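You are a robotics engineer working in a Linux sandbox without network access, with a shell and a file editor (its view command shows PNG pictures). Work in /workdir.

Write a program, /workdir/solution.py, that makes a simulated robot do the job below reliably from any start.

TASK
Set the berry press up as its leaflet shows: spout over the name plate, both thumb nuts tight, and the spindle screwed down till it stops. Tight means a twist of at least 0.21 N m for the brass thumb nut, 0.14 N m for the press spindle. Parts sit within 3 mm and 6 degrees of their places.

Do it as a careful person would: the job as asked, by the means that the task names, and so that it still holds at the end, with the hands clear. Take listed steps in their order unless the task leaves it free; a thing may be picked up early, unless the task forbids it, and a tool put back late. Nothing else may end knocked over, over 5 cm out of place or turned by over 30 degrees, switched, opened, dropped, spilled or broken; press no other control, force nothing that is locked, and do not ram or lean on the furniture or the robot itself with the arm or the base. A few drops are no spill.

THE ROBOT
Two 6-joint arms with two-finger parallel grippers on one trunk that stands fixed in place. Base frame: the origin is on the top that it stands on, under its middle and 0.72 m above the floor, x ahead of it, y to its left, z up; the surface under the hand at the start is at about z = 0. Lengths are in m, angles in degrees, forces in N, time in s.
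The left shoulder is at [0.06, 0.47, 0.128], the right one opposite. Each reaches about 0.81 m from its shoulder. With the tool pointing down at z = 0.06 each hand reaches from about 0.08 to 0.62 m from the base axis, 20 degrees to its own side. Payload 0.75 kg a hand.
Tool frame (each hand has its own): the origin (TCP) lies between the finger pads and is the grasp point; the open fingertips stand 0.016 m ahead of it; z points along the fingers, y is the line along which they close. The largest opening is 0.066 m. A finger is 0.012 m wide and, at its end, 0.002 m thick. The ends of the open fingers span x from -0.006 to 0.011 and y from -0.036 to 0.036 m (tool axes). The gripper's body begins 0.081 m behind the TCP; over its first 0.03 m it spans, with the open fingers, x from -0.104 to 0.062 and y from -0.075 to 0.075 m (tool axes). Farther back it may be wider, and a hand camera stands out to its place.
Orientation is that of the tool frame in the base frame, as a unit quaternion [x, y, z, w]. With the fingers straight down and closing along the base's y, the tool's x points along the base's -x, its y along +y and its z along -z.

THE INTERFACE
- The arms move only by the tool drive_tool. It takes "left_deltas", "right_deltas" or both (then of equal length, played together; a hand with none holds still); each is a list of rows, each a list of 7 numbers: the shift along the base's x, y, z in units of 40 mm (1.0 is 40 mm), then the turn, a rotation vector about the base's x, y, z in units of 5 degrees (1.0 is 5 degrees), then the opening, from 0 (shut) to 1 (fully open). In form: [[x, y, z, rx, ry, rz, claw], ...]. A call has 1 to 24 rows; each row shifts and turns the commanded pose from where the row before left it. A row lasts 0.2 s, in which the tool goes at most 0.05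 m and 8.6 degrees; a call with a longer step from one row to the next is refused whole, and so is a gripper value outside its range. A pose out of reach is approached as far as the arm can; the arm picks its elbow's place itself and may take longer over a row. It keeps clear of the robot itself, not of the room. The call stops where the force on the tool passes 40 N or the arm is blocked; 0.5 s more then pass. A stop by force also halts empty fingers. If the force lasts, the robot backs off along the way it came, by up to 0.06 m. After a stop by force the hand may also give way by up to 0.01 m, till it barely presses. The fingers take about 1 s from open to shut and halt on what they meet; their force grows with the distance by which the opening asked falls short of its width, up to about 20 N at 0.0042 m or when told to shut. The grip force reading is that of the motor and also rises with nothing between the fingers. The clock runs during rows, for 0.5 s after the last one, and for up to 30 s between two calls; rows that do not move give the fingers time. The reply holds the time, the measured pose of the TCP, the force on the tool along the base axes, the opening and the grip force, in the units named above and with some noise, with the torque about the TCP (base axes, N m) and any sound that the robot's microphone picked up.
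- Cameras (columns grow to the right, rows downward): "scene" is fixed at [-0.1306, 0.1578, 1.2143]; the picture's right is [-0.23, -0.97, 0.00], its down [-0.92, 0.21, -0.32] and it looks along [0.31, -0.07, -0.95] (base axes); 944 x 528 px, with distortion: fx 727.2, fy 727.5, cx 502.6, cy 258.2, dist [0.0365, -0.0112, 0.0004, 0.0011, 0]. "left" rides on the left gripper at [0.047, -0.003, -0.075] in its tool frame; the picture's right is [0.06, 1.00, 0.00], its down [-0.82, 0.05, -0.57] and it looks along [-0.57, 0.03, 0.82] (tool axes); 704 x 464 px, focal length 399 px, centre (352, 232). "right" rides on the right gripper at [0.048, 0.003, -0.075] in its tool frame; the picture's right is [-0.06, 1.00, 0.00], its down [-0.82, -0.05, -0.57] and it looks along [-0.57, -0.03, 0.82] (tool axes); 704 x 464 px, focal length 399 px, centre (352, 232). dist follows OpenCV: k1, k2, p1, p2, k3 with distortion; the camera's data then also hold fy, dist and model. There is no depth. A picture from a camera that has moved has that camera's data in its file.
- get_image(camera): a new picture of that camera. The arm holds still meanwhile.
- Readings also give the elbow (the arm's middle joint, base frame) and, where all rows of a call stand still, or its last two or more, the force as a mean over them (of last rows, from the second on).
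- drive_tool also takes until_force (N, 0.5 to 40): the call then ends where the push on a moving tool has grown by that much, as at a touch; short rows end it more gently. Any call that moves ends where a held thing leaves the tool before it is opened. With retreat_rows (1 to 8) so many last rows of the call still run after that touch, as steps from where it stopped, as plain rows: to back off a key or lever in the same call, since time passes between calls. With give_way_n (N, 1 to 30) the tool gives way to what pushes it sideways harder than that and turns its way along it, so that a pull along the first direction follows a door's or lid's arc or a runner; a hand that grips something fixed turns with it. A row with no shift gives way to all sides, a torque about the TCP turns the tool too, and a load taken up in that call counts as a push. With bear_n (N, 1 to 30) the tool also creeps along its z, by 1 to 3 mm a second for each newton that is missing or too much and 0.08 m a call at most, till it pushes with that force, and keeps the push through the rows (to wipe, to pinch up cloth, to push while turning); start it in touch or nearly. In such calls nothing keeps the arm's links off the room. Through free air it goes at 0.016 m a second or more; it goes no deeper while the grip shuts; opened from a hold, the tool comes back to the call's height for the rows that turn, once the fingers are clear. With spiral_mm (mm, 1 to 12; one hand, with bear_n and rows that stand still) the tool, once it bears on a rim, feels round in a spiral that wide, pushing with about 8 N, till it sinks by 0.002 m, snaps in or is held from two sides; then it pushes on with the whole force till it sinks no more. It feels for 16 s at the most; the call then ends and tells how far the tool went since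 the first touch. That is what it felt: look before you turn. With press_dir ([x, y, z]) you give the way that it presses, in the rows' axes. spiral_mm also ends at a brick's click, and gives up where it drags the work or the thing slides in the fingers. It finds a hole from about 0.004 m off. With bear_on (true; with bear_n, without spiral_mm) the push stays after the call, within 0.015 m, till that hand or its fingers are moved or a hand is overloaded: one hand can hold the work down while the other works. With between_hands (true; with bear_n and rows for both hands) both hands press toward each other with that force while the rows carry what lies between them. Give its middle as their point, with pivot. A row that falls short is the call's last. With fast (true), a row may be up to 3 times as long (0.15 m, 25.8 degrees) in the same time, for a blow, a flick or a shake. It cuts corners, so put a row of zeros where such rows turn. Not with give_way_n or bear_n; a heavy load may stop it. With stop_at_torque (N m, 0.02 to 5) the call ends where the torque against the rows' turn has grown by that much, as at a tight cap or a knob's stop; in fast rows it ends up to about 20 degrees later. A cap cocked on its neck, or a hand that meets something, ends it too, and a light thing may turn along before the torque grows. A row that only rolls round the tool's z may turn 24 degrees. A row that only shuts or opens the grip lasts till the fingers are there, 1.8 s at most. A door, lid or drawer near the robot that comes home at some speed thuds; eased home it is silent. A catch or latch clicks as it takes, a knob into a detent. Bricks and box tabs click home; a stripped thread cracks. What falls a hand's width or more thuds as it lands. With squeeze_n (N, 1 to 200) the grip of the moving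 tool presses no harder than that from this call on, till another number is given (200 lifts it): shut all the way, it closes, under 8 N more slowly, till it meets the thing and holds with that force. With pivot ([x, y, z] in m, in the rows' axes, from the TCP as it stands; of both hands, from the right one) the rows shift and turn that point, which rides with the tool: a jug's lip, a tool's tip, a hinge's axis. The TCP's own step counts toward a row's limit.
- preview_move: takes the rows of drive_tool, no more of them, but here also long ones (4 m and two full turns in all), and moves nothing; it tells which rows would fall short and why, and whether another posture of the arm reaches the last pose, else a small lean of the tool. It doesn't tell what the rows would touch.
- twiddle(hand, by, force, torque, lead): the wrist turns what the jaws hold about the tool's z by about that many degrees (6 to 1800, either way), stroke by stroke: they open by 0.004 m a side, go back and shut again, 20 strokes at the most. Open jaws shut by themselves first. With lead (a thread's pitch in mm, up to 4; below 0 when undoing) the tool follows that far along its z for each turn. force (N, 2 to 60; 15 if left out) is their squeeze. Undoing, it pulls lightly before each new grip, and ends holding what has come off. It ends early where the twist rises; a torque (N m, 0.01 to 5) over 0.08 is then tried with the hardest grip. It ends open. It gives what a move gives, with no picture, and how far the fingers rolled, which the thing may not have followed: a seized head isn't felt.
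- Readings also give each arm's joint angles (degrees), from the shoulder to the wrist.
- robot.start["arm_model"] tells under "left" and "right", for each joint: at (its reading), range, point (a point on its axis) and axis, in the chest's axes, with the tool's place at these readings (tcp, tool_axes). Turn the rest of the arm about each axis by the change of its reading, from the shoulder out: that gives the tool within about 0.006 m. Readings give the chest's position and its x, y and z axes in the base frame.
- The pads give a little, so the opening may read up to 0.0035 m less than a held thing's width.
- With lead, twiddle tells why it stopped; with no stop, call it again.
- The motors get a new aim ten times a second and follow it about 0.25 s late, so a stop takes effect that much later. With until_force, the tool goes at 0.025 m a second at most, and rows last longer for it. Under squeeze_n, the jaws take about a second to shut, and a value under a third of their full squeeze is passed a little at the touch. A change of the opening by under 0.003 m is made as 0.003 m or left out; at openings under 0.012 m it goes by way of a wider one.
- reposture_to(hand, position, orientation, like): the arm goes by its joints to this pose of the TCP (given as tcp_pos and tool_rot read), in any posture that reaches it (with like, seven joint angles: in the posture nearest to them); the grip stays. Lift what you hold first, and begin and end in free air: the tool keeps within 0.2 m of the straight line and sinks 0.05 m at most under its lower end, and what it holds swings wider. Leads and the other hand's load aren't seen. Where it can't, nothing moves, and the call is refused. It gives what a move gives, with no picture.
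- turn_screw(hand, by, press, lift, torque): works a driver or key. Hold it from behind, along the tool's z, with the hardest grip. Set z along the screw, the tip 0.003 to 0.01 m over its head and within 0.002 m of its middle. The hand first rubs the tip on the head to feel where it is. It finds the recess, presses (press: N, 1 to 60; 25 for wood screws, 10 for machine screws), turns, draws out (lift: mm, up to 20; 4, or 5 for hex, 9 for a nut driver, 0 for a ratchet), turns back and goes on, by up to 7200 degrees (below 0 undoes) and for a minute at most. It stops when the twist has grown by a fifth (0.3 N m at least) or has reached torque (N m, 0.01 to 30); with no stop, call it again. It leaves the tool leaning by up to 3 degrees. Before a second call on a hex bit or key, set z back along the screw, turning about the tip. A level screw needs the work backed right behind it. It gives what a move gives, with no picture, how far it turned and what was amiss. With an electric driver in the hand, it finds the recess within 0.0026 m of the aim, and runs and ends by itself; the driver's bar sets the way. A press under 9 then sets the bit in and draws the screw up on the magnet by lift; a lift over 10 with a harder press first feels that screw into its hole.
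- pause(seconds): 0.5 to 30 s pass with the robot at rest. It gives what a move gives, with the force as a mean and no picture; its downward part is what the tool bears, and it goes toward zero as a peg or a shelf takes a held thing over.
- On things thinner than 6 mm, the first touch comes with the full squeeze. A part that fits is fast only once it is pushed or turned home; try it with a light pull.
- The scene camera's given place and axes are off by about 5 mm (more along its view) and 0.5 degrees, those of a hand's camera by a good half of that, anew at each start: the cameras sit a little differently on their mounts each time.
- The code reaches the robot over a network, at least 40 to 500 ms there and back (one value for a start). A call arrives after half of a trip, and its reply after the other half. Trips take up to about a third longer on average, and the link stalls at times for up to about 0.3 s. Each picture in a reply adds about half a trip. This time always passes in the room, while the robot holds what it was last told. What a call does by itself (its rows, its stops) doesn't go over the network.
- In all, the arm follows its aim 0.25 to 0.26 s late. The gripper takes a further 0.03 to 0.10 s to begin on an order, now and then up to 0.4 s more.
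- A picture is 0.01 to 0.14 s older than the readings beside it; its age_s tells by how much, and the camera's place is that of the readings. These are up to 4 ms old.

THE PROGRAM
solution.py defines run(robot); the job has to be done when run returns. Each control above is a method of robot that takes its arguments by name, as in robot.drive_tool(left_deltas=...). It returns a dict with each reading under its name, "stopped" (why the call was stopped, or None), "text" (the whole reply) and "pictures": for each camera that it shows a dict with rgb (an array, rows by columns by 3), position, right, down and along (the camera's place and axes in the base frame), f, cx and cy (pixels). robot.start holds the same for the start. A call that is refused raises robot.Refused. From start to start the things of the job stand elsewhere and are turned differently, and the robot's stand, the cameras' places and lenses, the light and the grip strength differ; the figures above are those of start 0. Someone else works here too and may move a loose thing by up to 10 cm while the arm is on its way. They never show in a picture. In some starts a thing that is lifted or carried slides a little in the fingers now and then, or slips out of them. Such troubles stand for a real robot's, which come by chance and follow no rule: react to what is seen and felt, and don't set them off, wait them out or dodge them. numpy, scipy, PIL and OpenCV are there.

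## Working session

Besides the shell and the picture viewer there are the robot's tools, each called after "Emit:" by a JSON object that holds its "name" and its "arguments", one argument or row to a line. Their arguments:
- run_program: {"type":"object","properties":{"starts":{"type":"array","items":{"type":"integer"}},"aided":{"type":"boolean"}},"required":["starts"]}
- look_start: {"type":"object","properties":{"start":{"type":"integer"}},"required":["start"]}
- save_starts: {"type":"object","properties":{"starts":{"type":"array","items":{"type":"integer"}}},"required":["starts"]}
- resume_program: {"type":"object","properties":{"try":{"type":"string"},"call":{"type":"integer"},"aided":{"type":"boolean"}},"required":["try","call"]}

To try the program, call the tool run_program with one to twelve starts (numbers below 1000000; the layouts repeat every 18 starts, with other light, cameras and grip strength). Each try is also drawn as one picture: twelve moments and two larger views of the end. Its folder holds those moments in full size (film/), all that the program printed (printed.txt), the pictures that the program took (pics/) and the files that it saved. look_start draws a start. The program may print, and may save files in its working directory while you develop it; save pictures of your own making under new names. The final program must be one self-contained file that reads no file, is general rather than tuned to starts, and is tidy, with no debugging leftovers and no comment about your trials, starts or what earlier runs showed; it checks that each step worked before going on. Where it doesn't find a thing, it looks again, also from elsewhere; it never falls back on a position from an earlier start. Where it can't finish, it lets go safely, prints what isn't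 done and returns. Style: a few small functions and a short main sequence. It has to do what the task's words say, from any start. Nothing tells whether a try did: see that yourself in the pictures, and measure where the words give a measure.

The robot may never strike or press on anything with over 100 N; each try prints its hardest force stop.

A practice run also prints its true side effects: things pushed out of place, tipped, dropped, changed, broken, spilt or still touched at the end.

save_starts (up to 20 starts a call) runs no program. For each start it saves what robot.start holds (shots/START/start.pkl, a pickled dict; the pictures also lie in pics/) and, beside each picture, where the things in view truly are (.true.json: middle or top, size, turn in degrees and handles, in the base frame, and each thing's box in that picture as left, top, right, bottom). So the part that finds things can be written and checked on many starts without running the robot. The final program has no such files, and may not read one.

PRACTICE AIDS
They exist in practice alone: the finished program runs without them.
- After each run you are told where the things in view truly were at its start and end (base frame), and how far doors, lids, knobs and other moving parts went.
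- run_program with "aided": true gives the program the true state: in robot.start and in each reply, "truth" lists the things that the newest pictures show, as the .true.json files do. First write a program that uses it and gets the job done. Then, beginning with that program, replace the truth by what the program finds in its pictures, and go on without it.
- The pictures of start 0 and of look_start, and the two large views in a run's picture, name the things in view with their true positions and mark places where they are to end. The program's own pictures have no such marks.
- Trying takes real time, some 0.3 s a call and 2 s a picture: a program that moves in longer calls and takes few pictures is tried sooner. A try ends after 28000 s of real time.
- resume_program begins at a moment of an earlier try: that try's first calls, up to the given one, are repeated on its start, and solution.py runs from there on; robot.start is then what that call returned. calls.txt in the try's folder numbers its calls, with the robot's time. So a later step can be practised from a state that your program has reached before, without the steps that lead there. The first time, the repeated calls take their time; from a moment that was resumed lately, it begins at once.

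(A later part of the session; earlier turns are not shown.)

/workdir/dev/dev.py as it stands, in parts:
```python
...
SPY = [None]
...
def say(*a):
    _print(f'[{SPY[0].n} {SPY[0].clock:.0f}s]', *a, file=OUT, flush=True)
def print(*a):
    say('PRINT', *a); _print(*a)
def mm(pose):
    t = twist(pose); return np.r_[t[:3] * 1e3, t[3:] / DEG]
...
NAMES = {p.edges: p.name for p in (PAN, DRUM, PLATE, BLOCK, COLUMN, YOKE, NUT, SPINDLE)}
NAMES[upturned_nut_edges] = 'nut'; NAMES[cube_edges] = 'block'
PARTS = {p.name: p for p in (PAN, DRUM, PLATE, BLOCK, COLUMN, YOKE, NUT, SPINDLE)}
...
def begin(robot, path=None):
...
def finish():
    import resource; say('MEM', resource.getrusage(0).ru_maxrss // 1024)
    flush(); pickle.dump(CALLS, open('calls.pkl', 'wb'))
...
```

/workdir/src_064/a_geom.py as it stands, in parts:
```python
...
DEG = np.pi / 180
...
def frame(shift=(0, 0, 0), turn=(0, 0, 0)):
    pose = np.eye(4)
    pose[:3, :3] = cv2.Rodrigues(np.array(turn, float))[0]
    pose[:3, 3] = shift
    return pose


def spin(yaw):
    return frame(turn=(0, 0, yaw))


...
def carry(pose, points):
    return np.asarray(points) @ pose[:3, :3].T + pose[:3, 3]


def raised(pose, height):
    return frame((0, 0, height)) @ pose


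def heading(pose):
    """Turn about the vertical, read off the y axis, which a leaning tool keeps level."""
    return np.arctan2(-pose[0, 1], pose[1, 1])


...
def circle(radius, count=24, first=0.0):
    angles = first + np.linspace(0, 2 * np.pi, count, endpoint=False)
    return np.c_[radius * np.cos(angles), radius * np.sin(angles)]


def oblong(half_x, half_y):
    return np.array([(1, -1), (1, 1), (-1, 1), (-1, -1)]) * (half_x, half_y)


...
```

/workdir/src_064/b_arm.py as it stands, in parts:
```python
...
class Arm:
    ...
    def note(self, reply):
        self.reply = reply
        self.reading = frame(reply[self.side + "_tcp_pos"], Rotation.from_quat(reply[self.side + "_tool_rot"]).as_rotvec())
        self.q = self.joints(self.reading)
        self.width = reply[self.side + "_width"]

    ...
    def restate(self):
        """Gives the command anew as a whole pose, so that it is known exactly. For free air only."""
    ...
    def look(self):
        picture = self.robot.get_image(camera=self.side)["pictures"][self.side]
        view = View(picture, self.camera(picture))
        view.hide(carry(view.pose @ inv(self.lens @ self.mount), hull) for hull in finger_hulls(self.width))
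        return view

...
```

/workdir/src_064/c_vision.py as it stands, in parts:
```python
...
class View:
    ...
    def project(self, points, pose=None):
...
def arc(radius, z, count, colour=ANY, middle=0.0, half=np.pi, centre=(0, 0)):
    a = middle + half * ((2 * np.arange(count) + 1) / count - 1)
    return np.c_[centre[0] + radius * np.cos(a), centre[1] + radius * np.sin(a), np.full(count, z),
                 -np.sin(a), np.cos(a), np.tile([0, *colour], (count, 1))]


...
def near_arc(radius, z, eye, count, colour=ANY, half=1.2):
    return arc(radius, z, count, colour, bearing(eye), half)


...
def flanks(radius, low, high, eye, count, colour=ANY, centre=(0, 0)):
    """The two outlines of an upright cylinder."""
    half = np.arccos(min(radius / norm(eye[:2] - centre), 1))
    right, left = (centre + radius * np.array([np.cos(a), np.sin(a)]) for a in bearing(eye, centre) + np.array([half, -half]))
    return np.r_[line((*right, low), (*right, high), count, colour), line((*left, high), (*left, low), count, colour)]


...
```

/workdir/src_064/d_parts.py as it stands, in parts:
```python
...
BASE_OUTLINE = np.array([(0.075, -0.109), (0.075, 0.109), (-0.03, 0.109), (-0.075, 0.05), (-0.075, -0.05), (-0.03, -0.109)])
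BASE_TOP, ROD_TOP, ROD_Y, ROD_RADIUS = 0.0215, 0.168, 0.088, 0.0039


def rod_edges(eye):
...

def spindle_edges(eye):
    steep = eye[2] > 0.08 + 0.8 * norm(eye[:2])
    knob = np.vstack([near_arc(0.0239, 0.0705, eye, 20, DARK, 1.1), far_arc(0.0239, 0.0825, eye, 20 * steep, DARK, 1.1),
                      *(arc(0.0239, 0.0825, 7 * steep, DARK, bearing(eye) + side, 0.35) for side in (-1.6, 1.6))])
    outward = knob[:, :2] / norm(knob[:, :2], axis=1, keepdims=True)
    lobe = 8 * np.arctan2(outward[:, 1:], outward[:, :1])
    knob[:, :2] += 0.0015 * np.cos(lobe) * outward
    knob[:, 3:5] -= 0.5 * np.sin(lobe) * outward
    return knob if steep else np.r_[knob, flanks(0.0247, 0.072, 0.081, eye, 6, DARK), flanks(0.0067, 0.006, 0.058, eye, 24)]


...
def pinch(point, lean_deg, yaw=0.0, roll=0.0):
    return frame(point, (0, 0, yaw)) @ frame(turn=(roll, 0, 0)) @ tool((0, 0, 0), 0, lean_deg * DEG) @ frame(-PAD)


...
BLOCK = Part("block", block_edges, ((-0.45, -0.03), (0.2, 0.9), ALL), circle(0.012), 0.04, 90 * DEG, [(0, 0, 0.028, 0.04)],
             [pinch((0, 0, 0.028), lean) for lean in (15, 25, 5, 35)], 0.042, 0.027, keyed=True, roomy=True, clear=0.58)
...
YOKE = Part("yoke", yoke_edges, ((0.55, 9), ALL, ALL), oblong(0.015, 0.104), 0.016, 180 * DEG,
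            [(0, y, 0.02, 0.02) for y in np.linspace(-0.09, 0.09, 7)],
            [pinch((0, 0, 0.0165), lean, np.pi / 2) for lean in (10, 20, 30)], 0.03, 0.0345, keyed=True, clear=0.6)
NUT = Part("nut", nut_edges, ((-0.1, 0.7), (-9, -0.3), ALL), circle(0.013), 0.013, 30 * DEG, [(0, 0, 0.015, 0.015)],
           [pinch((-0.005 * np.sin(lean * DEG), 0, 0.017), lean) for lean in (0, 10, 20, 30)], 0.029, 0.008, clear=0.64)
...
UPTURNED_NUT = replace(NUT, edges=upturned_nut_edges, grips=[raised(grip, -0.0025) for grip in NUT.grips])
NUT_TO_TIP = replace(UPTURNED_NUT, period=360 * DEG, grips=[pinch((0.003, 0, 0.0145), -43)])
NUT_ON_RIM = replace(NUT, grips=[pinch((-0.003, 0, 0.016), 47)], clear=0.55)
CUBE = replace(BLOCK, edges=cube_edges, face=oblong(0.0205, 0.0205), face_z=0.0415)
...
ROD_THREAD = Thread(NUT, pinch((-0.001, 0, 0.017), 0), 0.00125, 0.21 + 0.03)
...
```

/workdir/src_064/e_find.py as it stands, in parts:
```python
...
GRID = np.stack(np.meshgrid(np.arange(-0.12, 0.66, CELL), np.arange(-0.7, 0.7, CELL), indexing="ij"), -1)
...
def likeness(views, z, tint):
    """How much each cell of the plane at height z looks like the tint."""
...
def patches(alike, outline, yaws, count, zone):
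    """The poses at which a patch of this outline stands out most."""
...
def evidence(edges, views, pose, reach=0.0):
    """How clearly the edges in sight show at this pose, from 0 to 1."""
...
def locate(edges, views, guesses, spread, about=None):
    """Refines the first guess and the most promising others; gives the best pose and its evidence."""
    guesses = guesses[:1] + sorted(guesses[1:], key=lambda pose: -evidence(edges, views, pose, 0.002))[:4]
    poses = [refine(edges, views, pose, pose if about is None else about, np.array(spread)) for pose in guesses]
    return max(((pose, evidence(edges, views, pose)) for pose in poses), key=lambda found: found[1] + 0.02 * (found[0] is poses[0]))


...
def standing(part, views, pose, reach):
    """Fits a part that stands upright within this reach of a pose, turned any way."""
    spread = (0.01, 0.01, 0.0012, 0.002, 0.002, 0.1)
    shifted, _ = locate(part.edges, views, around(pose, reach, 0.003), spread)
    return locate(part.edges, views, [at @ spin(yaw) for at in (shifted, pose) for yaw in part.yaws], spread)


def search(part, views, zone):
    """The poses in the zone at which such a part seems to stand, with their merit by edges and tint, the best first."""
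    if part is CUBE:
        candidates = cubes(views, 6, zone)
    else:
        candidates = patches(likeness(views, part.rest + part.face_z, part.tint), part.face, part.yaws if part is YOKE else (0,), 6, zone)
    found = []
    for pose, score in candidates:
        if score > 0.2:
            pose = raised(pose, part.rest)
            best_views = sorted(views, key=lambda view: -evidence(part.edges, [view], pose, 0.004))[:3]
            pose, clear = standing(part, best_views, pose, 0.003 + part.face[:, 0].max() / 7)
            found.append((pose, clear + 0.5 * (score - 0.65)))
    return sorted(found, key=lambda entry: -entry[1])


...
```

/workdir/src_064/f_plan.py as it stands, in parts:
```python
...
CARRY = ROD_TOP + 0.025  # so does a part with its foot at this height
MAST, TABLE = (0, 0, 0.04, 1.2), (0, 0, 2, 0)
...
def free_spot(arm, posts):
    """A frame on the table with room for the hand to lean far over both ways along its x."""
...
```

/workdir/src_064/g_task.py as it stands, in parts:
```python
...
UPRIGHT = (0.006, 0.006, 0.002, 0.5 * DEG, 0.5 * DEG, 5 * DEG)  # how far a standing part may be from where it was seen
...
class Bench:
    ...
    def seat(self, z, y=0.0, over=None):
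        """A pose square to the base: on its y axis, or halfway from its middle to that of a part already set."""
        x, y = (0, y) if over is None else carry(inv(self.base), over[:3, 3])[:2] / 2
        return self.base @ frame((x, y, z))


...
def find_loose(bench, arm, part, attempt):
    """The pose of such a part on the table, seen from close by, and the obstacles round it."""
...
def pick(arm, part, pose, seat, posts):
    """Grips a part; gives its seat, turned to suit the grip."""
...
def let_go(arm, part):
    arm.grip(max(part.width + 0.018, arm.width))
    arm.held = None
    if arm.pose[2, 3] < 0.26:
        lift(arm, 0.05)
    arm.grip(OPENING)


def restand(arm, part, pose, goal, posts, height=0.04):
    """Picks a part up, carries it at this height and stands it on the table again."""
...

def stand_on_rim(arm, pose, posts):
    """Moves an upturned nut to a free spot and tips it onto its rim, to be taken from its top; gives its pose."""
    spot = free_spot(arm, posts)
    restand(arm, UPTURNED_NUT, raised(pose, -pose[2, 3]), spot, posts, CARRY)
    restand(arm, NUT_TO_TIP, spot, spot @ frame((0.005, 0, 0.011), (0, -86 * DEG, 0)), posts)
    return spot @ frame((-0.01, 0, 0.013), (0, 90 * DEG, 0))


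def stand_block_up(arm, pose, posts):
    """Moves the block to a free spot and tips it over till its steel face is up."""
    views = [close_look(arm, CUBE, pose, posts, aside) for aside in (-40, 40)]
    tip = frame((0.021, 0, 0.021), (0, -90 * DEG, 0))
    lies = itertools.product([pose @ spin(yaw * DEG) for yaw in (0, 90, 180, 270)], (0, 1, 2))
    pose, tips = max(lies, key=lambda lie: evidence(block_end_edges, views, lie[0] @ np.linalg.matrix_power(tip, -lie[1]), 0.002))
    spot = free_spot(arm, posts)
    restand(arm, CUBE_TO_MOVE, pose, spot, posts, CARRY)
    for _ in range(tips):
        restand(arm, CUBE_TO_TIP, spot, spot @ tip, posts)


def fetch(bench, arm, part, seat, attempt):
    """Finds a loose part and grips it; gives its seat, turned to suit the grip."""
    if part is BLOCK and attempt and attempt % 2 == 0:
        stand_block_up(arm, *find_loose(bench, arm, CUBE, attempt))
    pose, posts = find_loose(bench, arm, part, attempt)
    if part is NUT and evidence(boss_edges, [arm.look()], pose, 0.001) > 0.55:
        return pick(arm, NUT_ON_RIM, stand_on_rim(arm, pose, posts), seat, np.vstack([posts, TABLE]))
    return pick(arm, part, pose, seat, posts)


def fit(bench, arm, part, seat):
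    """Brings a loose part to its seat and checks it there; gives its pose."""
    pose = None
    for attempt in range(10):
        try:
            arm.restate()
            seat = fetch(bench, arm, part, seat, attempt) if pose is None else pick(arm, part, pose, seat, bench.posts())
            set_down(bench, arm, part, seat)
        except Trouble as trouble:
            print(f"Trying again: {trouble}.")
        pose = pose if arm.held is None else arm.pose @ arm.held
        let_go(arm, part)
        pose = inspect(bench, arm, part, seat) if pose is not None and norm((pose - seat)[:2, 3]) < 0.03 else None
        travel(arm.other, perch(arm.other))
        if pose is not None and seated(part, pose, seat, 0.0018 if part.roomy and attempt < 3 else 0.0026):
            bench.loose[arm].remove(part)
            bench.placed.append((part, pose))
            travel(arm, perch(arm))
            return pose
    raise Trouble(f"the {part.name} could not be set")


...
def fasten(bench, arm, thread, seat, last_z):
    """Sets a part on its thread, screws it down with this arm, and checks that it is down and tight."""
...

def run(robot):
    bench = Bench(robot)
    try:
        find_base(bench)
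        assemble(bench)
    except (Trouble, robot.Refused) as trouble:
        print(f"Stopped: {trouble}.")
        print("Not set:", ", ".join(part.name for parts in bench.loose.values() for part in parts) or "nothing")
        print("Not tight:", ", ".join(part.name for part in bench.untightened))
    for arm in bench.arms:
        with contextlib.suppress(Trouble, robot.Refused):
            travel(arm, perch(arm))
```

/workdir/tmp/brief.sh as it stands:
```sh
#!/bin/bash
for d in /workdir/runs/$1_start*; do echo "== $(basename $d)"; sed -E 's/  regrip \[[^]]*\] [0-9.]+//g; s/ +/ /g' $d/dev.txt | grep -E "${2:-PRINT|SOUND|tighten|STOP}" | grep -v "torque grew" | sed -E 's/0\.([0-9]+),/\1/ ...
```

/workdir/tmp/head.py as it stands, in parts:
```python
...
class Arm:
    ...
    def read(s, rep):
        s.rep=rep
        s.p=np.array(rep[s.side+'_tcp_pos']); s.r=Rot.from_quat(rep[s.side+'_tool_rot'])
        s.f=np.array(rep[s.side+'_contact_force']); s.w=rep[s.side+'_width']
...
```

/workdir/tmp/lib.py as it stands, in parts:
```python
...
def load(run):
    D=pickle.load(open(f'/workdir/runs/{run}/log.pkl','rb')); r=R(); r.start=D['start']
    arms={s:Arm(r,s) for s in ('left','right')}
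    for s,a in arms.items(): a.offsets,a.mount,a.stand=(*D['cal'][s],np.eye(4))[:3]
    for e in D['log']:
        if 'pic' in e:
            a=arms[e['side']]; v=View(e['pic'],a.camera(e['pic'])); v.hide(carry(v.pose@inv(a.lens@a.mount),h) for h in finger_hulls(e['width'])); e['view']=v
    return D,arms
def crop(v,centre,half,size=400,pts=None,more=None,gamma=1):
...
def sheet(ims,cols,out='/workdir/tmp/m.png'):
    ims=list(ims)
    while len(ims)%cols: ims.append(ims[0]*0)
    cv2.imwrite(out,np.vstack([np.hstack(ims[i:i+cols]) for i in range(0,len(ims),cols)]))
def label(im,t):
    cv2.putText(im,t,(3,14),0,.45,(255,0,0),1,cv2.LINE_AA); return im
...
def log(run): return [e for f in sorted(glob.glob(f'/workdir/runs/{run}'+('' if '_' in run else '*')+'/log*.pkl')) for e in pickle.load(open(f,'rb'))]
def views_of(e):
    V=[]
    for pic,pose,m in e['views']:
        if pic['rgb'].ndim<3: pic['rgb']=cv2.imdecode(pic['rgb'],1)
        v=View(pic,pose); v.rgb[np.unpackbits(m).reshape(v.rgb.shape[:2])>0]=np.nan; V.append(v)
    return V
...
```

View /workdir/tmp/m.png

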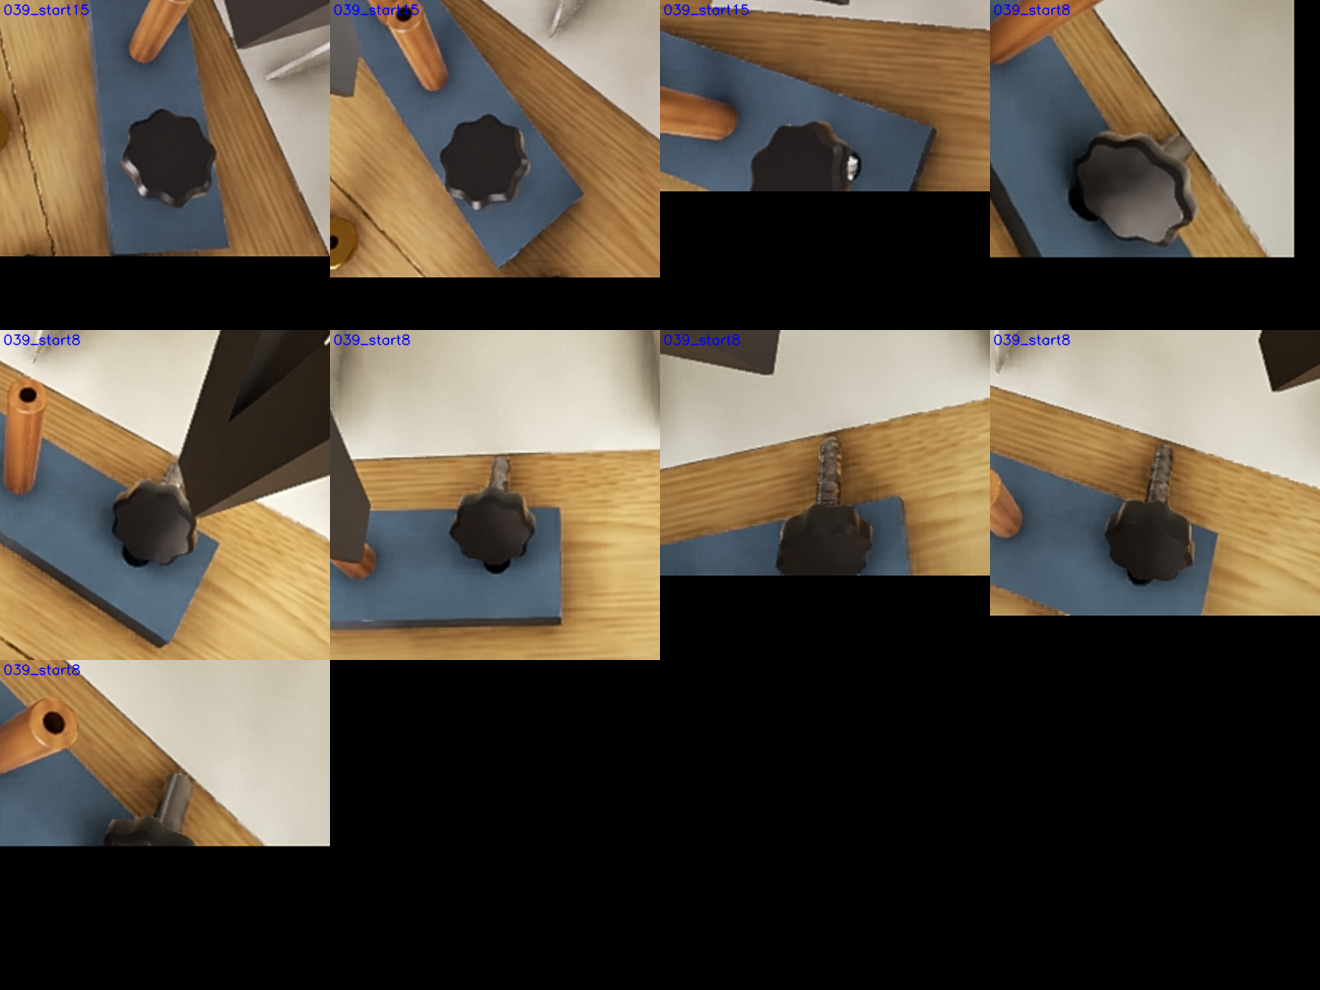

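```bash
cd /workdir && python3 - <<'E'
p='src/d_parts.py'; s=open(p).read()
s=s.replace('''def spindle_edges(eye):''','''def rolled_nut_edges(eye):
    eye = carry(inv(ON_RIM), eye)
    edges = np.r_[near_arc(0.0146, 0.0054, eye, 14), near_arc(0.0146, 0.0146, eye, 14), near_arc(0.0075, 0.0003, eye, 14),
                  flanks(0.0148, 0.006, 0.014, eye, 6), flanks(0.0075, 0.0005, 0.004, eye, 3)]
    return np.c_[carry(ON_RIM, edges[:, :3]), edges[:, 3:6] @ ON_RIM[:3, :3].T, edges[:, 6:]]


def spindle_edges(eye):''')
s=s.replace('''0.0215, 0.168, 0.088, 0.0039
''','''0.0215, 0.168, 0.088, 0.0039
ON_RIM = frame((-0.01, 0, 0.014), (0, 90 * DEG, 0))  # a nut that stands on its rim, its top toward x
''')
s=s.replace('''NUT_ON_RIM = ''','''ROLLED_NUT = replace(NUT, edges=rolled_nut_edges, face=oblong(0.006, 0.014), face_z=0.016, period=360 * DEG,
                     grips=[pinch((0, 0, 0.017), lean, yaw) for lean in (0, 15, 30) for yaw in (0, np.pi)])
NUT_ON_RIM = ''')
open(p,'w').write(s)
p='src/e_find.py'; s=open(p).read()
s=s.replace('''        candidates = patches(likeness(views, part.rest + part.face_z, part.tint), part.face, part.yaws if part is YOKE else (0,), 6, zone)
''','''        yaws = YOKE.yaws if part in (YOKE, ROLLED_NUT) else [0]
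        candidates = patches(likeness(views, part.rest + part.face_z, part.tint), part.face, yaws, 6, zone)
''')
open(p,'w').write(s)
p='src/g_task.py'; s=open(p).read()
a=s.index('def stand_on_rim'); b=s.index('def stand_block_up')
s=s[:a]+'''def stand_on_rim(arm, lie, pose, posts):
    """Moves a fallen nut to a free spot and stands it on its rim, to be taken from its top; gives its pose."""
    spot = free_spot(arm, posts)
    restand(arm, lie, raised(pose, -pose[2, 3]), spot, posts, CARRY)
    if lie is UPTURNED_NUT:
        restand(arm, NUT_TO_TIP, spot, spot @ frame((0.005, 0, 0.011), (0, -86 * DEG, 0)), posts)
    return spot @ ON_RIM


'''+s[b:]
a=s.index('def fetch'); b=s.index('def fit(')
s=s[:a]+'''def fetch(bench, arm, part, seat, attempt):
    """Finds a loose part and grips it; gives its seat. Every other retry seeks it as it would lie after a fall."""
    lie = {BLOCK: CUBE, NUT: ROLLED_NUT}.get(part, part) if attempt and attempt % 2 == 0 else part
    pose, posts = find_loose(bench, arm, lie, attempt)
    if lie is NUT and evidence(boss_edges, [arm.look()], pose, 0.001) > 0.55:
        lie = UPTURNED_NUT
    if lie is CUBE:
        stand_block_up(arm, pose, posts)
        pose, posts = find_loose(bench, arm, part, attempt)
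    elif lie is not part:
        part, pose, posts = NUT_ON_RIM, stand_on_rim(arm, lie, pose, posts), np.vstack([posts, TABLE])
    return pick(arm, part, pose, seat, posts)


'''+s[b:]
open(p,'w').write(s)
p='dev/dev.py'; s=open(p).read()
s=s.replace("NAMES[upturned_nut_edges] = 'nut';","NAMES[upturned_nut_edges] = NAMES[rolled_nut_edges] = 'nut';")
open(p,'w').write(s)
E
cat > tmp/t65.py <<'E'
exec(open('/workdir/tmp/lib.py').read())
L=[e for e in log('064_start93') if e['tag'] in('close','survey') and e['n']>500]
zone=norm(GRID-(.22,-.25),axis=-1)<.16; ims=[]
for e in L:
    V=views_of(e)
    if e['tag']=='survey':
        t=time.time(); r=search(ROLLED_NUT,V,zone); print(e['n'],[(mm(p)[[0,1,5]].tolist(),round(float(c),2)) for p,c in r[:3]],round(time.time()-t,1))
    elif e['part']=='nut':
        p,c=standing(ROLLED_NUT,V,r[0][0],.006); print('  close',mm(p),round(c,2), round(locate(rolled_nut_edges,V,[p@spin(np.pi)],UPRIGHT)[1],2))
        v=V[0]; ims.append(crop(v,p[:3,3]+(0,0,.014),.03,300,carry(p,rolled_nut_edges(carry(inv(p),v.pose[:3,3]))[:,:3])))
sheet(ims,6)
E
python3 tmp/t65.py
```

```text
515 [([263.6, -162.0, -172.5], 0.93), ([113.1, -184.6, -77.6], 0.78), ([197.8, -236.6, 37.3], 0.76)] 1.7
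583 [([263.7, -161.9, -167.6], 0.96), ([200.9, -232.2, -110.0], 0.87)] 1.3
  close [ 262.8 -162.3   -0.6   -0.     0.  -155. ] 0.65 0.49
723 [([200.6, -232.1, -98.2], 0.9)] 0.9
  close [ 200.6 -233.6   -2.4    0.    -0.  -111.9] 0.68 0.54
755 [([211.8, -252.1, -60.7], 0.98)] 0.9
  close [ 210.6 -252.7    0.3   -0.     0.   -58.6] 0.87 0.75
777 [([211.9, -251.7, -58.3], 1.0)] 0.9
  close [ 210.6 -252.8    0.4    0.     0.   -58.9] 0.88 0.75
797 [([212.3, -251.3, -59.5], 0.99)] 0.8
  close [ 211.  -252.6    0.1    0.     0.   -59. ] 0.87 0.74
817 [([211.8, -251.9, -59.3], 0.98)] 0.9
  close [ 210.7 -252.7    0.4    0.     0.   -59.1] 0.86 0.75
839 [([211.8, -252.0, -59.9], 0.99)] 0.9
  close [ 210.8 -252.8    0.6   -0.    -0.   -58.8] 0.87 0.75
859 [([211.9, -251.8, -59.3], 0.98)] 0.9
  close [ 210.6 -253.     0.9   -0.    -0.   -58.8] 0.86 0.74
879 [([211.9, -251.8, -59.6], 0.98)] 0.9
  close [ 211.1 -252.4   -0.     0.     0.   -59.3] 0.87 0.76
901 [([211.9, -251.8, -58.6], 0.99)] 0.9
  close [ 210.7 -252.6    0.2   -0.    -0.   -59.2] 0.87 0.76
921 [([211.6, -252.0, -59.9], 1.0)] 0.8
  close [ 210.7 -252.8    0.6    0.     0.   -59.3] 0.86 0.77
```

View /workdir/tmp/m.png

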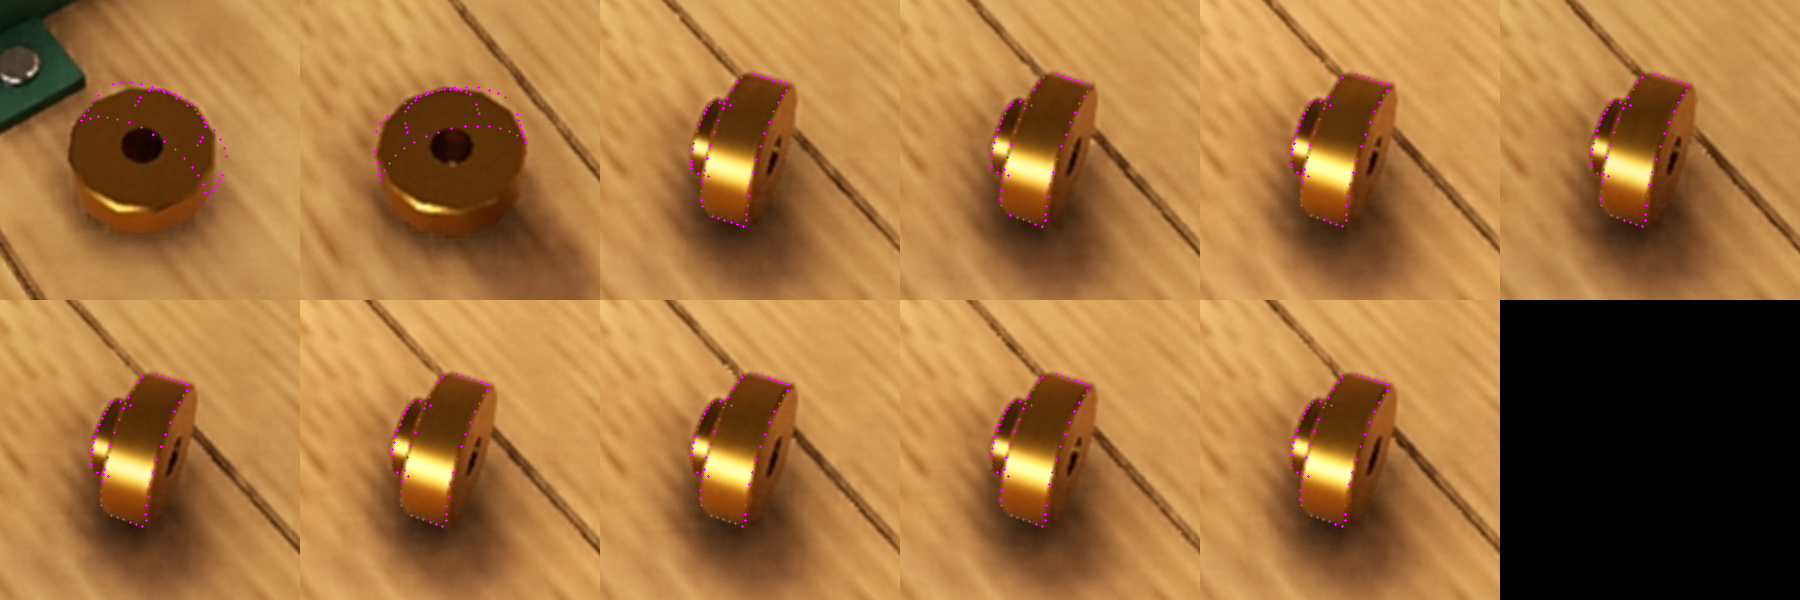

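```bash
cd /workdir && python3 - <<'E'
p='src/d_parts.py'; s=open(p).read()
a=s.index('def rolled_nut_edges'); b=s.index('def spindle_edges')
s=s[:a]+'''def rolled_nut_edges(eye):
    eye = carry(inv(ON_RIM), eye)
    bore, boss = arc(0.0043, 0.015, 20), np.r_[near_arc(0.0075, 0.0003, eye, 14), flanks(0.0075, 0.0005, 0.004, eye, 3)]
    edges = np.r_[near_arc(0.0146, 0.0054, eye, 14), near_arc(0.0146, 0.0146, eye, 14), flanks(0.0148, 0.006, 0.014, eye, 6),
                  bore if eye[2] > 0.5 * norm(eye) else boss]
    return np.c_[carry(ON_RIM, edges[:, :3]), edges[:, 3:6] @ ON_RIM[:3, :3].T, edges[:, 6:]]


'''+s[b:]
s=s.replace("for yaw in (0, np.pi)])","for yaw in (0, np.pi)], clear=0.7)")
open(p,'w').write(s)
open('dev/rim.py','w').write('''
def run(robot):
    bench, _ = begin(robot, max(__import__('glob').glob('/workdir/runs/064_start93/state7*.pkl')))
    try:
        arm = bench.right
        for a in bench.arms: a.note(robot.start); a.restate()
        for k in range(7):
            try:
                pose, posts = find_loose(bench, arm, ROLLED_NUT, k)
                say('FOUND', mm(pose), [(t['centre'], t['yaw'], t['tilt']) for t in SPY[0].truth if 'nut' in t['name'] and t['centre'][2] < .1])
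                restand(arm, ROLLED_NUT, pose, frame((*pose[:2, 3], 0), (0, 0, heading(pose) + 45 * DEG)), posts)
            except Trouble as t:
                say('PRINT', t); let_go(arm, NUT)
        fasten(bench, arm, ROD_THREAD, bench.seat(0.16, -ROD_Y), 0.1524)
    finally:
        finish()
''')
E
./build.sh dev/dev.py dev/rim.py; ls runs/064_start93/state*; sed -n 736,750p runs/064_start93/calls.txt
```

```text
built 1500
runs/064_start93/state100.pkl
runs/064_start93/state164.pkl
runs/064_start93/state261.pkl
runs/064_start93/state349.pkl
runs/064_start93/state39.pkl
runs/064_start93/state422.pkl
runs/064_start93/state495.pkl
runs/064_start93/state574.pkl
runs/064_start93/state636.pkl
runs/064_start93/state714.pkl
736 1233.3 s drive_tool
737 1234.5 s drive_tool
738 1235.6 s drive_tool
739 1237.6 s drive_tool
740 1238.7 s drive_tool
741 1239.9 s drive_tool
742 1241.1 s drive_tool
743 1242.2 s drive_tool
744 1243.8 s drive_tool
745 1244.9 s drive_tool
746 1245.9 s reposture_to
747 1248.0 s drive_tool
748 1251.2 s drive_tool
749 1251.4 s get_image
750 1254.1 s drive_tool
```

Emit:
{"name": "resume_program", "arguments": {
  "try": "064_start93",
  "call": 748,
  "aided": true
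}}

```text
start 93: the program ran to its end; ended at 2105 s after 496 calls; force stops 0; side effects: none; picture: runs/065_start93/film.png
truly, at the start (base frame, m): juice pan middle [0.13, 0.238, 0.013], turned -80.0 degrees; slatted press drum middle [0.228, 0.396, 0.038], turned -100.0 degrees; pressing plate middle [0.37, 0.37, 0.018], turned -100.0 degrees; pressure block middle [0.326, 0.144, 0.02], turned -109.0 degrees; red yoke middle [0.119, -0.186, 0.012], turned -95.0 degrees; oak column middle [0.321, -0.279, 0.082], turned -85.0 degrees; oak column middle [0.325, -0.339, 0.082], turned -85.0 degrees; press spindle middle [0.332, -0.424, 0.047], turned -85.0 degrees; brass thumb nut middle [0.266, -0.16, 0.008], turned -116.0 degrees; brass thumb nut middle [0.204, -0.233, 0.008], turned -59.0 degrees; spindle holder middle [0.327, -0.354, 0.023], turned -85.0 degrees; carousel leaflet middle [0.49, -0.429, 0.133], turned 88.0 degrees; press leaflet middle [0.533, 0.404, 0.133], turned -92.0 degrees
truly, at the end (base frame, m): juice pan middle [0.217, 0.002, 0.037], turned -93.0 degrees; slatted press drum middle [0.235, 0.001, 0.066], turned -165.0 degrees; pressing plate middle [0.234, 0.0, 0.096], turned -110.0 degrees; pressure block middle [0.234, 0.0, 0.11], turned -92.0 degrees; red yoke middle [0.233, 0.0, 0.148], turned -92.0 degrees; oak column middle [0.23, -0.087, 0.08], turned -42.0 degrees; oak column middle [0.238, 0.089, 0.08], turned -116.0 degrees; press spindle middle [0.332, -0.424, 0.047], turned -85.0 degrees; brass thumb nut middle [0.237, 0.089, 0.162], turned -95.0 degrees; brass thumb nut middle [0.231, -0.087, 0.162], turned 112.0 degrees; spindle holder middle [0.326, -0.354, 0.023], turned -85.0 degrees
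Trying again: the nut is not under the hand.
Trying again: the nut is not under the hand.
Trying again: the nut is not under the hand.
```

```bash
cd /workdir && tmp/brief.sh 065 "PRINT|FOUND|close|pre-grasp|gripped|TURNED|PLACED|RIM" 150
```

```text
== 065_start93
[727 1273s] close [ 0.1 -1.3 1.3 0. 0. 0.3] 0.87
[727 1273s] FOUND [ 210.9 -252.5 0.2 0. 0. -58.8] [([213 -249 0.015], 31.0, 90)]
[731 1282s] pre-grasp [-2. -0. 2.6 -0. -0.1 0.6] 0.82
[736 1289s] gripped 0.0286
[739 1292s] PRINT the right arm was stopped: stopped in row 1 (right hand): the held thing left the tool; 
[758 1327s] close [-0.2 -1.2 1.4 -0. 0. 0.4] 0.86
[758 1327s] FOUND [ 214.4 -249.6 -0.1 0. 0. -59. ] [([217 -247 0.015], -148.0, 90)]
[762 1336s] pre-grasp [-0.5 0. 0.4 0. -0.2 1.3] 0.8
[766 1342s] gripped 0.0286
[799 1397s] close [ -0.8 0.1 -0.2 0. -0. 178.3] 0.88
[799 1397s] FOUND [ 216.2 -253.2 -2.3 -0. -0. -15.3] [([216 -253 0.015], 75.0, 90)]
[802 1403s] pre-grasp [-2.1 -1.8 3. -0. -0.3 0.7] 0.85
[807 1410s] gripped 0.0286
[837 1458s] close [-0.6 -0.1 0.5 -0. -0. -1.5] 0.9
[837 1458s] FOUND [ 217. -253. -0.2 0. -0. 28.6] [([219 -253 0.015], 119.0, 90)]
[840 1462s] pre-grasp [-0.7 -0.5 0.6 0. -0.3 0.7] 0.89
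[844 1468s] gripped 0.0286
[874 1513s] close [ 0.8 -0.6 -0.5 0. -0. 1.3] 0.88
[874 1513s] FOUND [ 218.8 -250.2 -1.9 0. -0. 75.7] [([221 -253 0.015], 163.0, 90)]
[877 1517s] pre-grasp [-0.9 1.1 -0.3 -0. 0.1 -0.1] 0.84
[881 1524s] gripped 0.0276
[913 1574s] close [-0.4 1.7 1.6 -0. -0. -0.4] 0.87
[913 1574s] FOUND [ 212.7 -253.2 -0. 0. -0. 120.9] [([218 -254 0.015], 31.0, 90)]
[916 1580s] pre-grasp [ 1. 0.3 -2.4 -0. -0. 0.5] 0.82
[920 1586s] gripped 0.0276
[950 1634s] close [-0.1 -0.4 -0.8 -0. -0. 0.4] 0.85
[950 1634s] FOUND [ 215.3 -252.6 -2.2 0. -0. 166.5] [([22 -254 0.015], 76.0, 90)]
[953 1640s] pre-grasp [-0.1 1.6 0.2 -0. -0.1 0.2] 0.78
[958 1648s] gripped 0.0274
[989 1696s] close [-0.2 1.3 -0.3 0. 0. 3.5] 0.65
[993 1702s] pre-grasp [-4. -3.3 2.7 -0. -0. -3. ] 0.51
[993 1702s] PRINT Trying again: the nut is not under the hand.
[1013 1735s] close [ 2.6 3.2 -1.8 0. 0. -3.2] 0.65
[1017 1740s] pre-grasp [-4.4 -1.9 2.4 -0. -0.1 0.7] 0.49
[1017 1740s] PRINT Trying again: the nut is not under the hand.
[1039 1778s] close [-0.1 -0.2 -0.2 0. 0. -2. ] 0.88
[1042 1782s] pre-grasp [ 0.2 0.4 -2. -0. 0.2 0.8] 0.84
[1046 1788s] gripped 0.0278
[1064 1814s] RIM [ 69.3 -213.6 14. -116.4 20.5 116.4]
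[1068 1826s] pre-grasp [-17.9 0.3 7.7 0.3 -0.2 -0.3] 0.41
[1068 1826s] PRINT Trying again: the nut is not under the hand.
[1088 1860s] close [-0.2 -0. 0.1 0. 0. -0.4] 0.88
[1092 1864s] pre-grasp [-1. 0.4 0.2 0. 0.1 -0.1] 0.79
[1099 1874s] gripped 0.0286
[1140 1938s] PLACED nut [ -0.7 -88.3 160.6 -0.9 2. 59.9] [([237 089 0.162], -95.0, 0), ([231 -087 0.169], 102.0, 0)]
[1145 1950s] pre-grasp [-0. -0.1 -0. 0. 0. -0.7] 0.87
```

```bash
cd /workdir && sed -E 's/ +/ /g' runs/065_start93/dev.txt | grep -E "^\[10[3-9]" | cut -c1-200; python3 - <<'E'
exec(open('/workdir/tmp/lib.py').read())
ims=[]
for e in log('065_start93'):
    if e['tag'] in('pre','close') and e['n']>940 and e['n']<1100:
        v=views_of(e)[0]; ims.append(label(crop(v,e['pose'][:3,3]*(1,1,0)+(0,0,.01),.04,300),f"{e['tag']} {e['n']}"))
sheet(ims,6)
np.set_printoptions(precision=1)
for n,name,kw,r in pickle.load(open('runs/065_start93/calls.pkl','rb')):
    if 1043<=n<=1068 and name=='drive_tool':
        print(n,np.array(r['right_tcp_pos'])*1e3,r['right_width'],r['right_gripper_force'],r['right_contact_force'],[(t['centre'],t['yaw'],t['tilt']) for t in r['truth'] if 'nut' in t['name'] and abs(t['centre'][1]-.089)>.01])
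E
```

```text
[1036 1769s] survey nut:(214 -253 0.99) spindle:(333 -424 0.97)
[1039 1778s] close [-0.1 -0.2 -0.2 0. 0. -2. ] 0.88
[1039 1778s] plan nut 0.23 tilt 0 yaws 28 -20
[1042 1782s] pre-grasp [ 0.2 0.4 -2. -0. 0.2 0.8] 0.84
[1046 1788s] gripped 0.0278
[1058 1806s] lower (-0.5 0.3 16.5) (0.3 -0.3 11.7) (-0.2 -0.5 8.1) (-0.0 0.2 4.1) (0.5 -1.4 -1.1)
[1064 1814s] RIM [ 69.3 -213.6 14. -116.4 20.5 116.4]
[1064 1814s] plan nut 1.6 tilt 47 yaws 160 88
[1068 1826s] pre-grasp [-17.9 0.3 7.7 0.3 -0.2 -0.3] 0.41
[1068 1826s] PRINT Trying again: the nut is not under the hand.
[1085 1851s] survey nut:(82 -218 1.08) spindle:(332 -424 0.96)
[1088 1860s] close [-0.2 -0. 0.1 0. 0. -0.4] 0.88
[1089 1860s] plan nut 0.62 tilt 0 yaws 95 58
[1092 1864s] pre-grasp [-1. 0.4 0.2 0. 0.1 -0.1] 0.79
[1099 1874s] gripped 0.0286
1043 [ 220.9 -247.2   62.3] 0.047 0.1 [0.1, 0.7, 2.4] [([0.219, -0.251, 0.015], 121.0, 90)]
1044 [ 221.1 -247.4   43. ] 0.047 0.2 [0.6, 0.3, 3.4] [([0.219, -0.251, 0.015], 121.0, 90)]
1045 [ 220.7 -248.2   19.8] 0.047 0.2 [0.5, 0.4, 2.6] [([0.219, -0.251, 0.015], 121.0, 90)]
1046 [ 220.4 -248.4   18.5] 0.0278 32.5 [-0.1, 1.7, 2.8] [([0.219, -0.251, 0.015], 120.0, 89)]
1047 [ 219.9 -249.5   23.7] 0.0278 33.1 [-1.1, -0.5, -3.3] [([0.218, -0.252, 0.02], 121.0, 89)]
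1048 [ 220.6 -248.8   37.4] 0.0268 33.3 [-0.2, -0.5, -2.9] [([0.219, -0.251, 0.037], 122.0, 88)]
1049 [ 220.1 -248.9   48. ] 0.0268 32.9 [-0.5, -0.4, -4.1] [([0.218, -0.252, 0.047], 122.0, 89)]
1050 [ 222.1 -250.2  212.7] 0.0268 33.3 [-0.3, 0.3, -3.0] [([0.219, -0.253, 0.213], 123.0, 88)]
1051 [  69.6 -204.5  214. ] 0.0268 33.4 [0.9, -2.3, -2.9] [([0.067, -0.209, 0.214], 73.0, 89)]
1052 [  66.8 -204.1   47.4] 0.0268 32.8 [0.1, 1.5, 1.8] [([0.065, -0.207, 0.047], 75.0, 88)]
1053 [  66.5 -205.4   38.2] 0.0268 33.2 [0.0, 1.4, 1.6] [([0.065, -0.209, 0.038], 75.0, 88)]
1054 [  66.9 -206.    33.5] 0.0268 33.2 [-0.9, 1.2, 1.2] [([0.066, -0.209, 0.033], 74.0, 88)]
1055 [  66.6 -206.3   29.8] 0.0268 33.5 [-0.2, 0.5, 2.2] [([0.065, -0.209, 0.029], 75.0, 88)]
1056 [  66.7 -205.6   25.9] 0.0268 33.4 [-0.6, 0.4, 1.5] [([0.065, -0.209, 0.025], 75.0, 88)]
1057 [  67.  -206.8   20.7] 0.0268 33.1 [0.3, -1.0, 1.2] [([0.066, -0.21, 0.02], 73.0, 88)]
1058 [  66.9 -207.6   20.6] 0.0268 32.7 [0.0, -2.1, -1.6] [([0.066, -0.211, 0.02], 73.0, 89)]
1059 [  67.4 -207.6   20.6] 0.0468 0.1 [-0.3, -1.5, 0.3] [([0.085, -0.218, 0.008], 139.0, 0)]
1060 [  67.7 -208.3   27.5] 0.0468 0.0 [-0.4, -0.6, -2.4] [([0.085, -0.218, 0.008], 139.0, 0)]
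1061 [  67.8 -207.    39.1] 0.0468 0.1 [0.3, -0.6, -3.2] [([0.085, -0.218, 0.008], 139.0, 0)]
1062 [  67.9 -208.2   50.6] 0.0468 0.1 [-0.6, -0.9, -2.2] [([0.085, -0.218, 0.008], 139.0, 0)]
1063 [  68.4 -207.4   70. ] 0.0468 0.1 [0.2, -0.4, -2.8] [([0.085, -0.218, 0.008], 139.0, 0)]
1064 [  68.2 -207.6   70.6] 0.0658 0.1 [-0.1, 0.2, -3.0] [([0.085, -0.218, 0.008], 139.0, 0)]
1065 [  61.7 -203.7   69.3] 0.0658 0.1 [-1.1, -4.4, -0.2] [([0.085, -0.218, 0.008], 139.0, 0)]
1066 [  50.6 -196.1   72. ] 0.0658 0.1 [-1.2, 2.7, -0.9] [([0.085, -0.218, 0.008], 139.0, 0)]
1067 [  51.5 -196.2   59.9] 0.0658 0.0 [0.1, 1.0, 1.8] [([0.085, -0.218, 0.008], 139.0, 0)]
```

View /workdir/tmp/m.png

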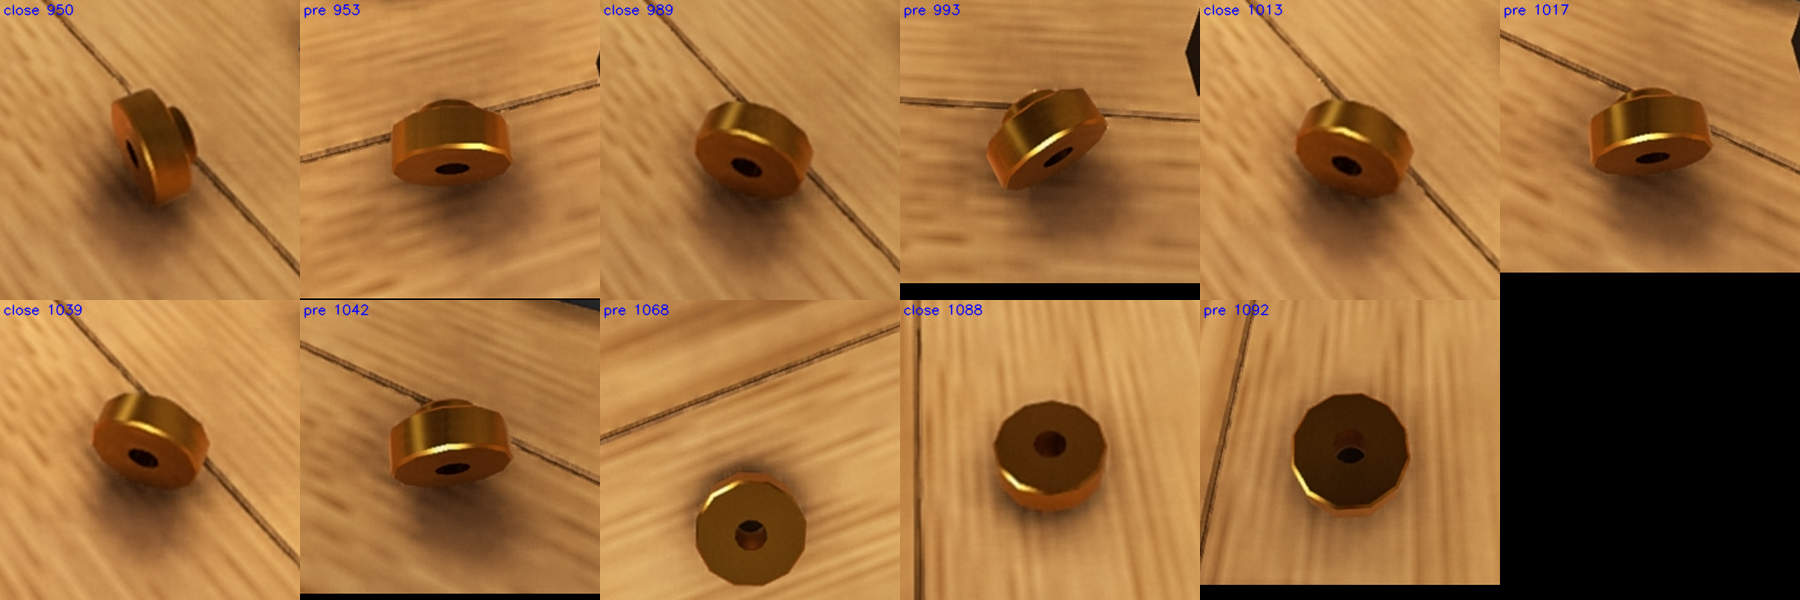

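```bash
cd /workdir && sed -i 's/grips=\[pinch((0, 0, 0.017), lean, yaw) for lean in (0, 15, 30)/grips=[pinch((0, 0, 0.02), lean, yaw) for lean in (0, 15, 30)/' src/d_parts.py; for s in 92 118 99; do sed -E 's/ +/ /g' runs/064_start$s/dev.txt | grep -B1 -A2 "was not found" | cut -c1-220; done; sed -E 's/ +/ /g' runs/062_start82/dev.txt | grep -B4 -A2 "was not found" | cut -c1-220; sed -E 's/ +/ /g; s/STOP drive_tool stopped//; s/the torque grew.*//' runs/064_start95/dev.txt | sed -n '/TURNED -2170/,/TURNED 2501/p' | grep -E "regrip|tighten|PLACED|gripped|pre-grasp" | cut -c1-330
```

```text
[239 422s] survey block:(414 127 0.50),(481 206 0.47),(542 511 0.47)
[239 422s] PRINT Trying again: the block was not found.
[251 440s] survey block:(415 127 0.84),(551 515 0.41),(484 185 0.39)
[254 447s] close [ 0.4 -0.9 -1.2 0. 0. 0.2] 0.9
[291 463s] survey block:(286 -153 0.57),(498 437 0.47),(528 573 0.46)
[291 463s] PRINT Trying again: the block was not found.
[303 480s] survey block:(438 107 0.87),(256 -166 0.51),(488 282 0.42)
[306 487s] close [ 1. -0.5 -1.9 -0. 0. 0.1] 0.89
[955 1408s] survey spindle:
[955 1408s] PRINT Trying again: the spindle was not found.
[969 1426s] survey spindle:(228 -443 0.94)
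[972 1431s] close [ 4.2 -1.8 -4.8 0. 0.1 -0.7] 0.89
[112 191s] survey drum:(226 440 0.94) plate:(351 373 1.05),(454 124 0.28) block:(440 106 0.91),(279 -152 0.54),(529 575 0.49)
[115 198s] close [ 0.8 -0.6 -1.5 -0. -0. -0.2] 0.31
[115 198s] PRINT Trying again: the drum is no longer where it was seen.
[132 219s] survey drum: plate:(351 373 1.05),(444 123 0.21) block:(440 106 0.96),(252 -168 0.53),(488 279 0.46)
[132 219s] PRINT Trying again: the drum was not found.
[146 240s] survey drum:(238 498 0.92) plate:(351 373 1.07),(440 110 0.27) block:(440 106 0.84),(293 -154 0.65),(254 -156 0.59)
[149 247s] close [ 0.5 0.3 0.2 0. -0.2 0.1] 0.75
[703 1052s] pre-grasp [ 0.5 0.9 0.5 -0.1 0.2 -0.6] 0.87
[708 1058s] gripped 0.0288
[749 1116s] PLACED nut [ -0.3 -88.4 159.3 -1. 2. 60.9] []
[754 1127s] pre-grasp [ 1. -1.2 -0. 0. 0. -0.7] 0.85
 regrip [ 0.2 0.9 -0.4] 28.6 regrip [ 0. 0.5 -1. ] 28.6 regrip [0.2 1. 0.3] 28.6 regrip [0.4 1.2 0.1] 28.6 regrip [1.1 1.6 0.8] 28.5 regrip [ 1. 1.4 -0.6] 28.5 regrip [ 1. 1.2 -1. ] 28.5 regrip [ 1. 1.3 -1. ] 28.5 regrip [ 0.2 0.8 -1.5] 28.5 regrip [ 0.7 1. -1.5] 28.6[810 1261s]  in row 5 (right hand): 
 regrip [-0.5 0.5 0.3] 28.6[824 1279s] tighten 0.33 [-0.03, 0.14, 0.19, 0.23, 0.25, 0.26, 0.27, 0.32, 0.33] grip 33.3
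 regrip [-0.4 0.7 0.2] 28.6[841 1302s] tighten 0.36 [0.27, 0.32, 0.33, 0.17, 0.29, 0.21, 0.25, 0.19, 0.19, 0.28, 0.22, 0.22, 0.26, 0.28, 0.32, 0.31, 0.36] grip 32.6
```

```bash
cd /workdir && python3 - <<'E'
exec(open('/workdir/tmp/lib.py').read())
ims=[]
for run,n,t in (('064_start92',239,(.415,.127,.04)),('064_start118',291,(.438,.107,.04)),('064_start99',955,(.228,-.443,.08)),('062_start82',132,(.238,.498,.05))):
  for e in log(run):
    if e['tag']=='survey' and e['n']==n:
      for v in views_of(e):
        im=np.where(np.isnan(v.rgb),v.picture['rgb']*.6+[60,0,0],v.picture['rgb']).astype(np.uint8)[...,::-1].copy()
        cv2.circle(im,tuple(v.project(np.array(t)).astype(int)),30,(255,0,255),2); ims.append(cv2.resize(im[::-1,::-1],None,fx=.6,fy=.6,interpolation=cv2.INTER_AREA))
sheet(ims,4)
E
```

```text
(no output)
```

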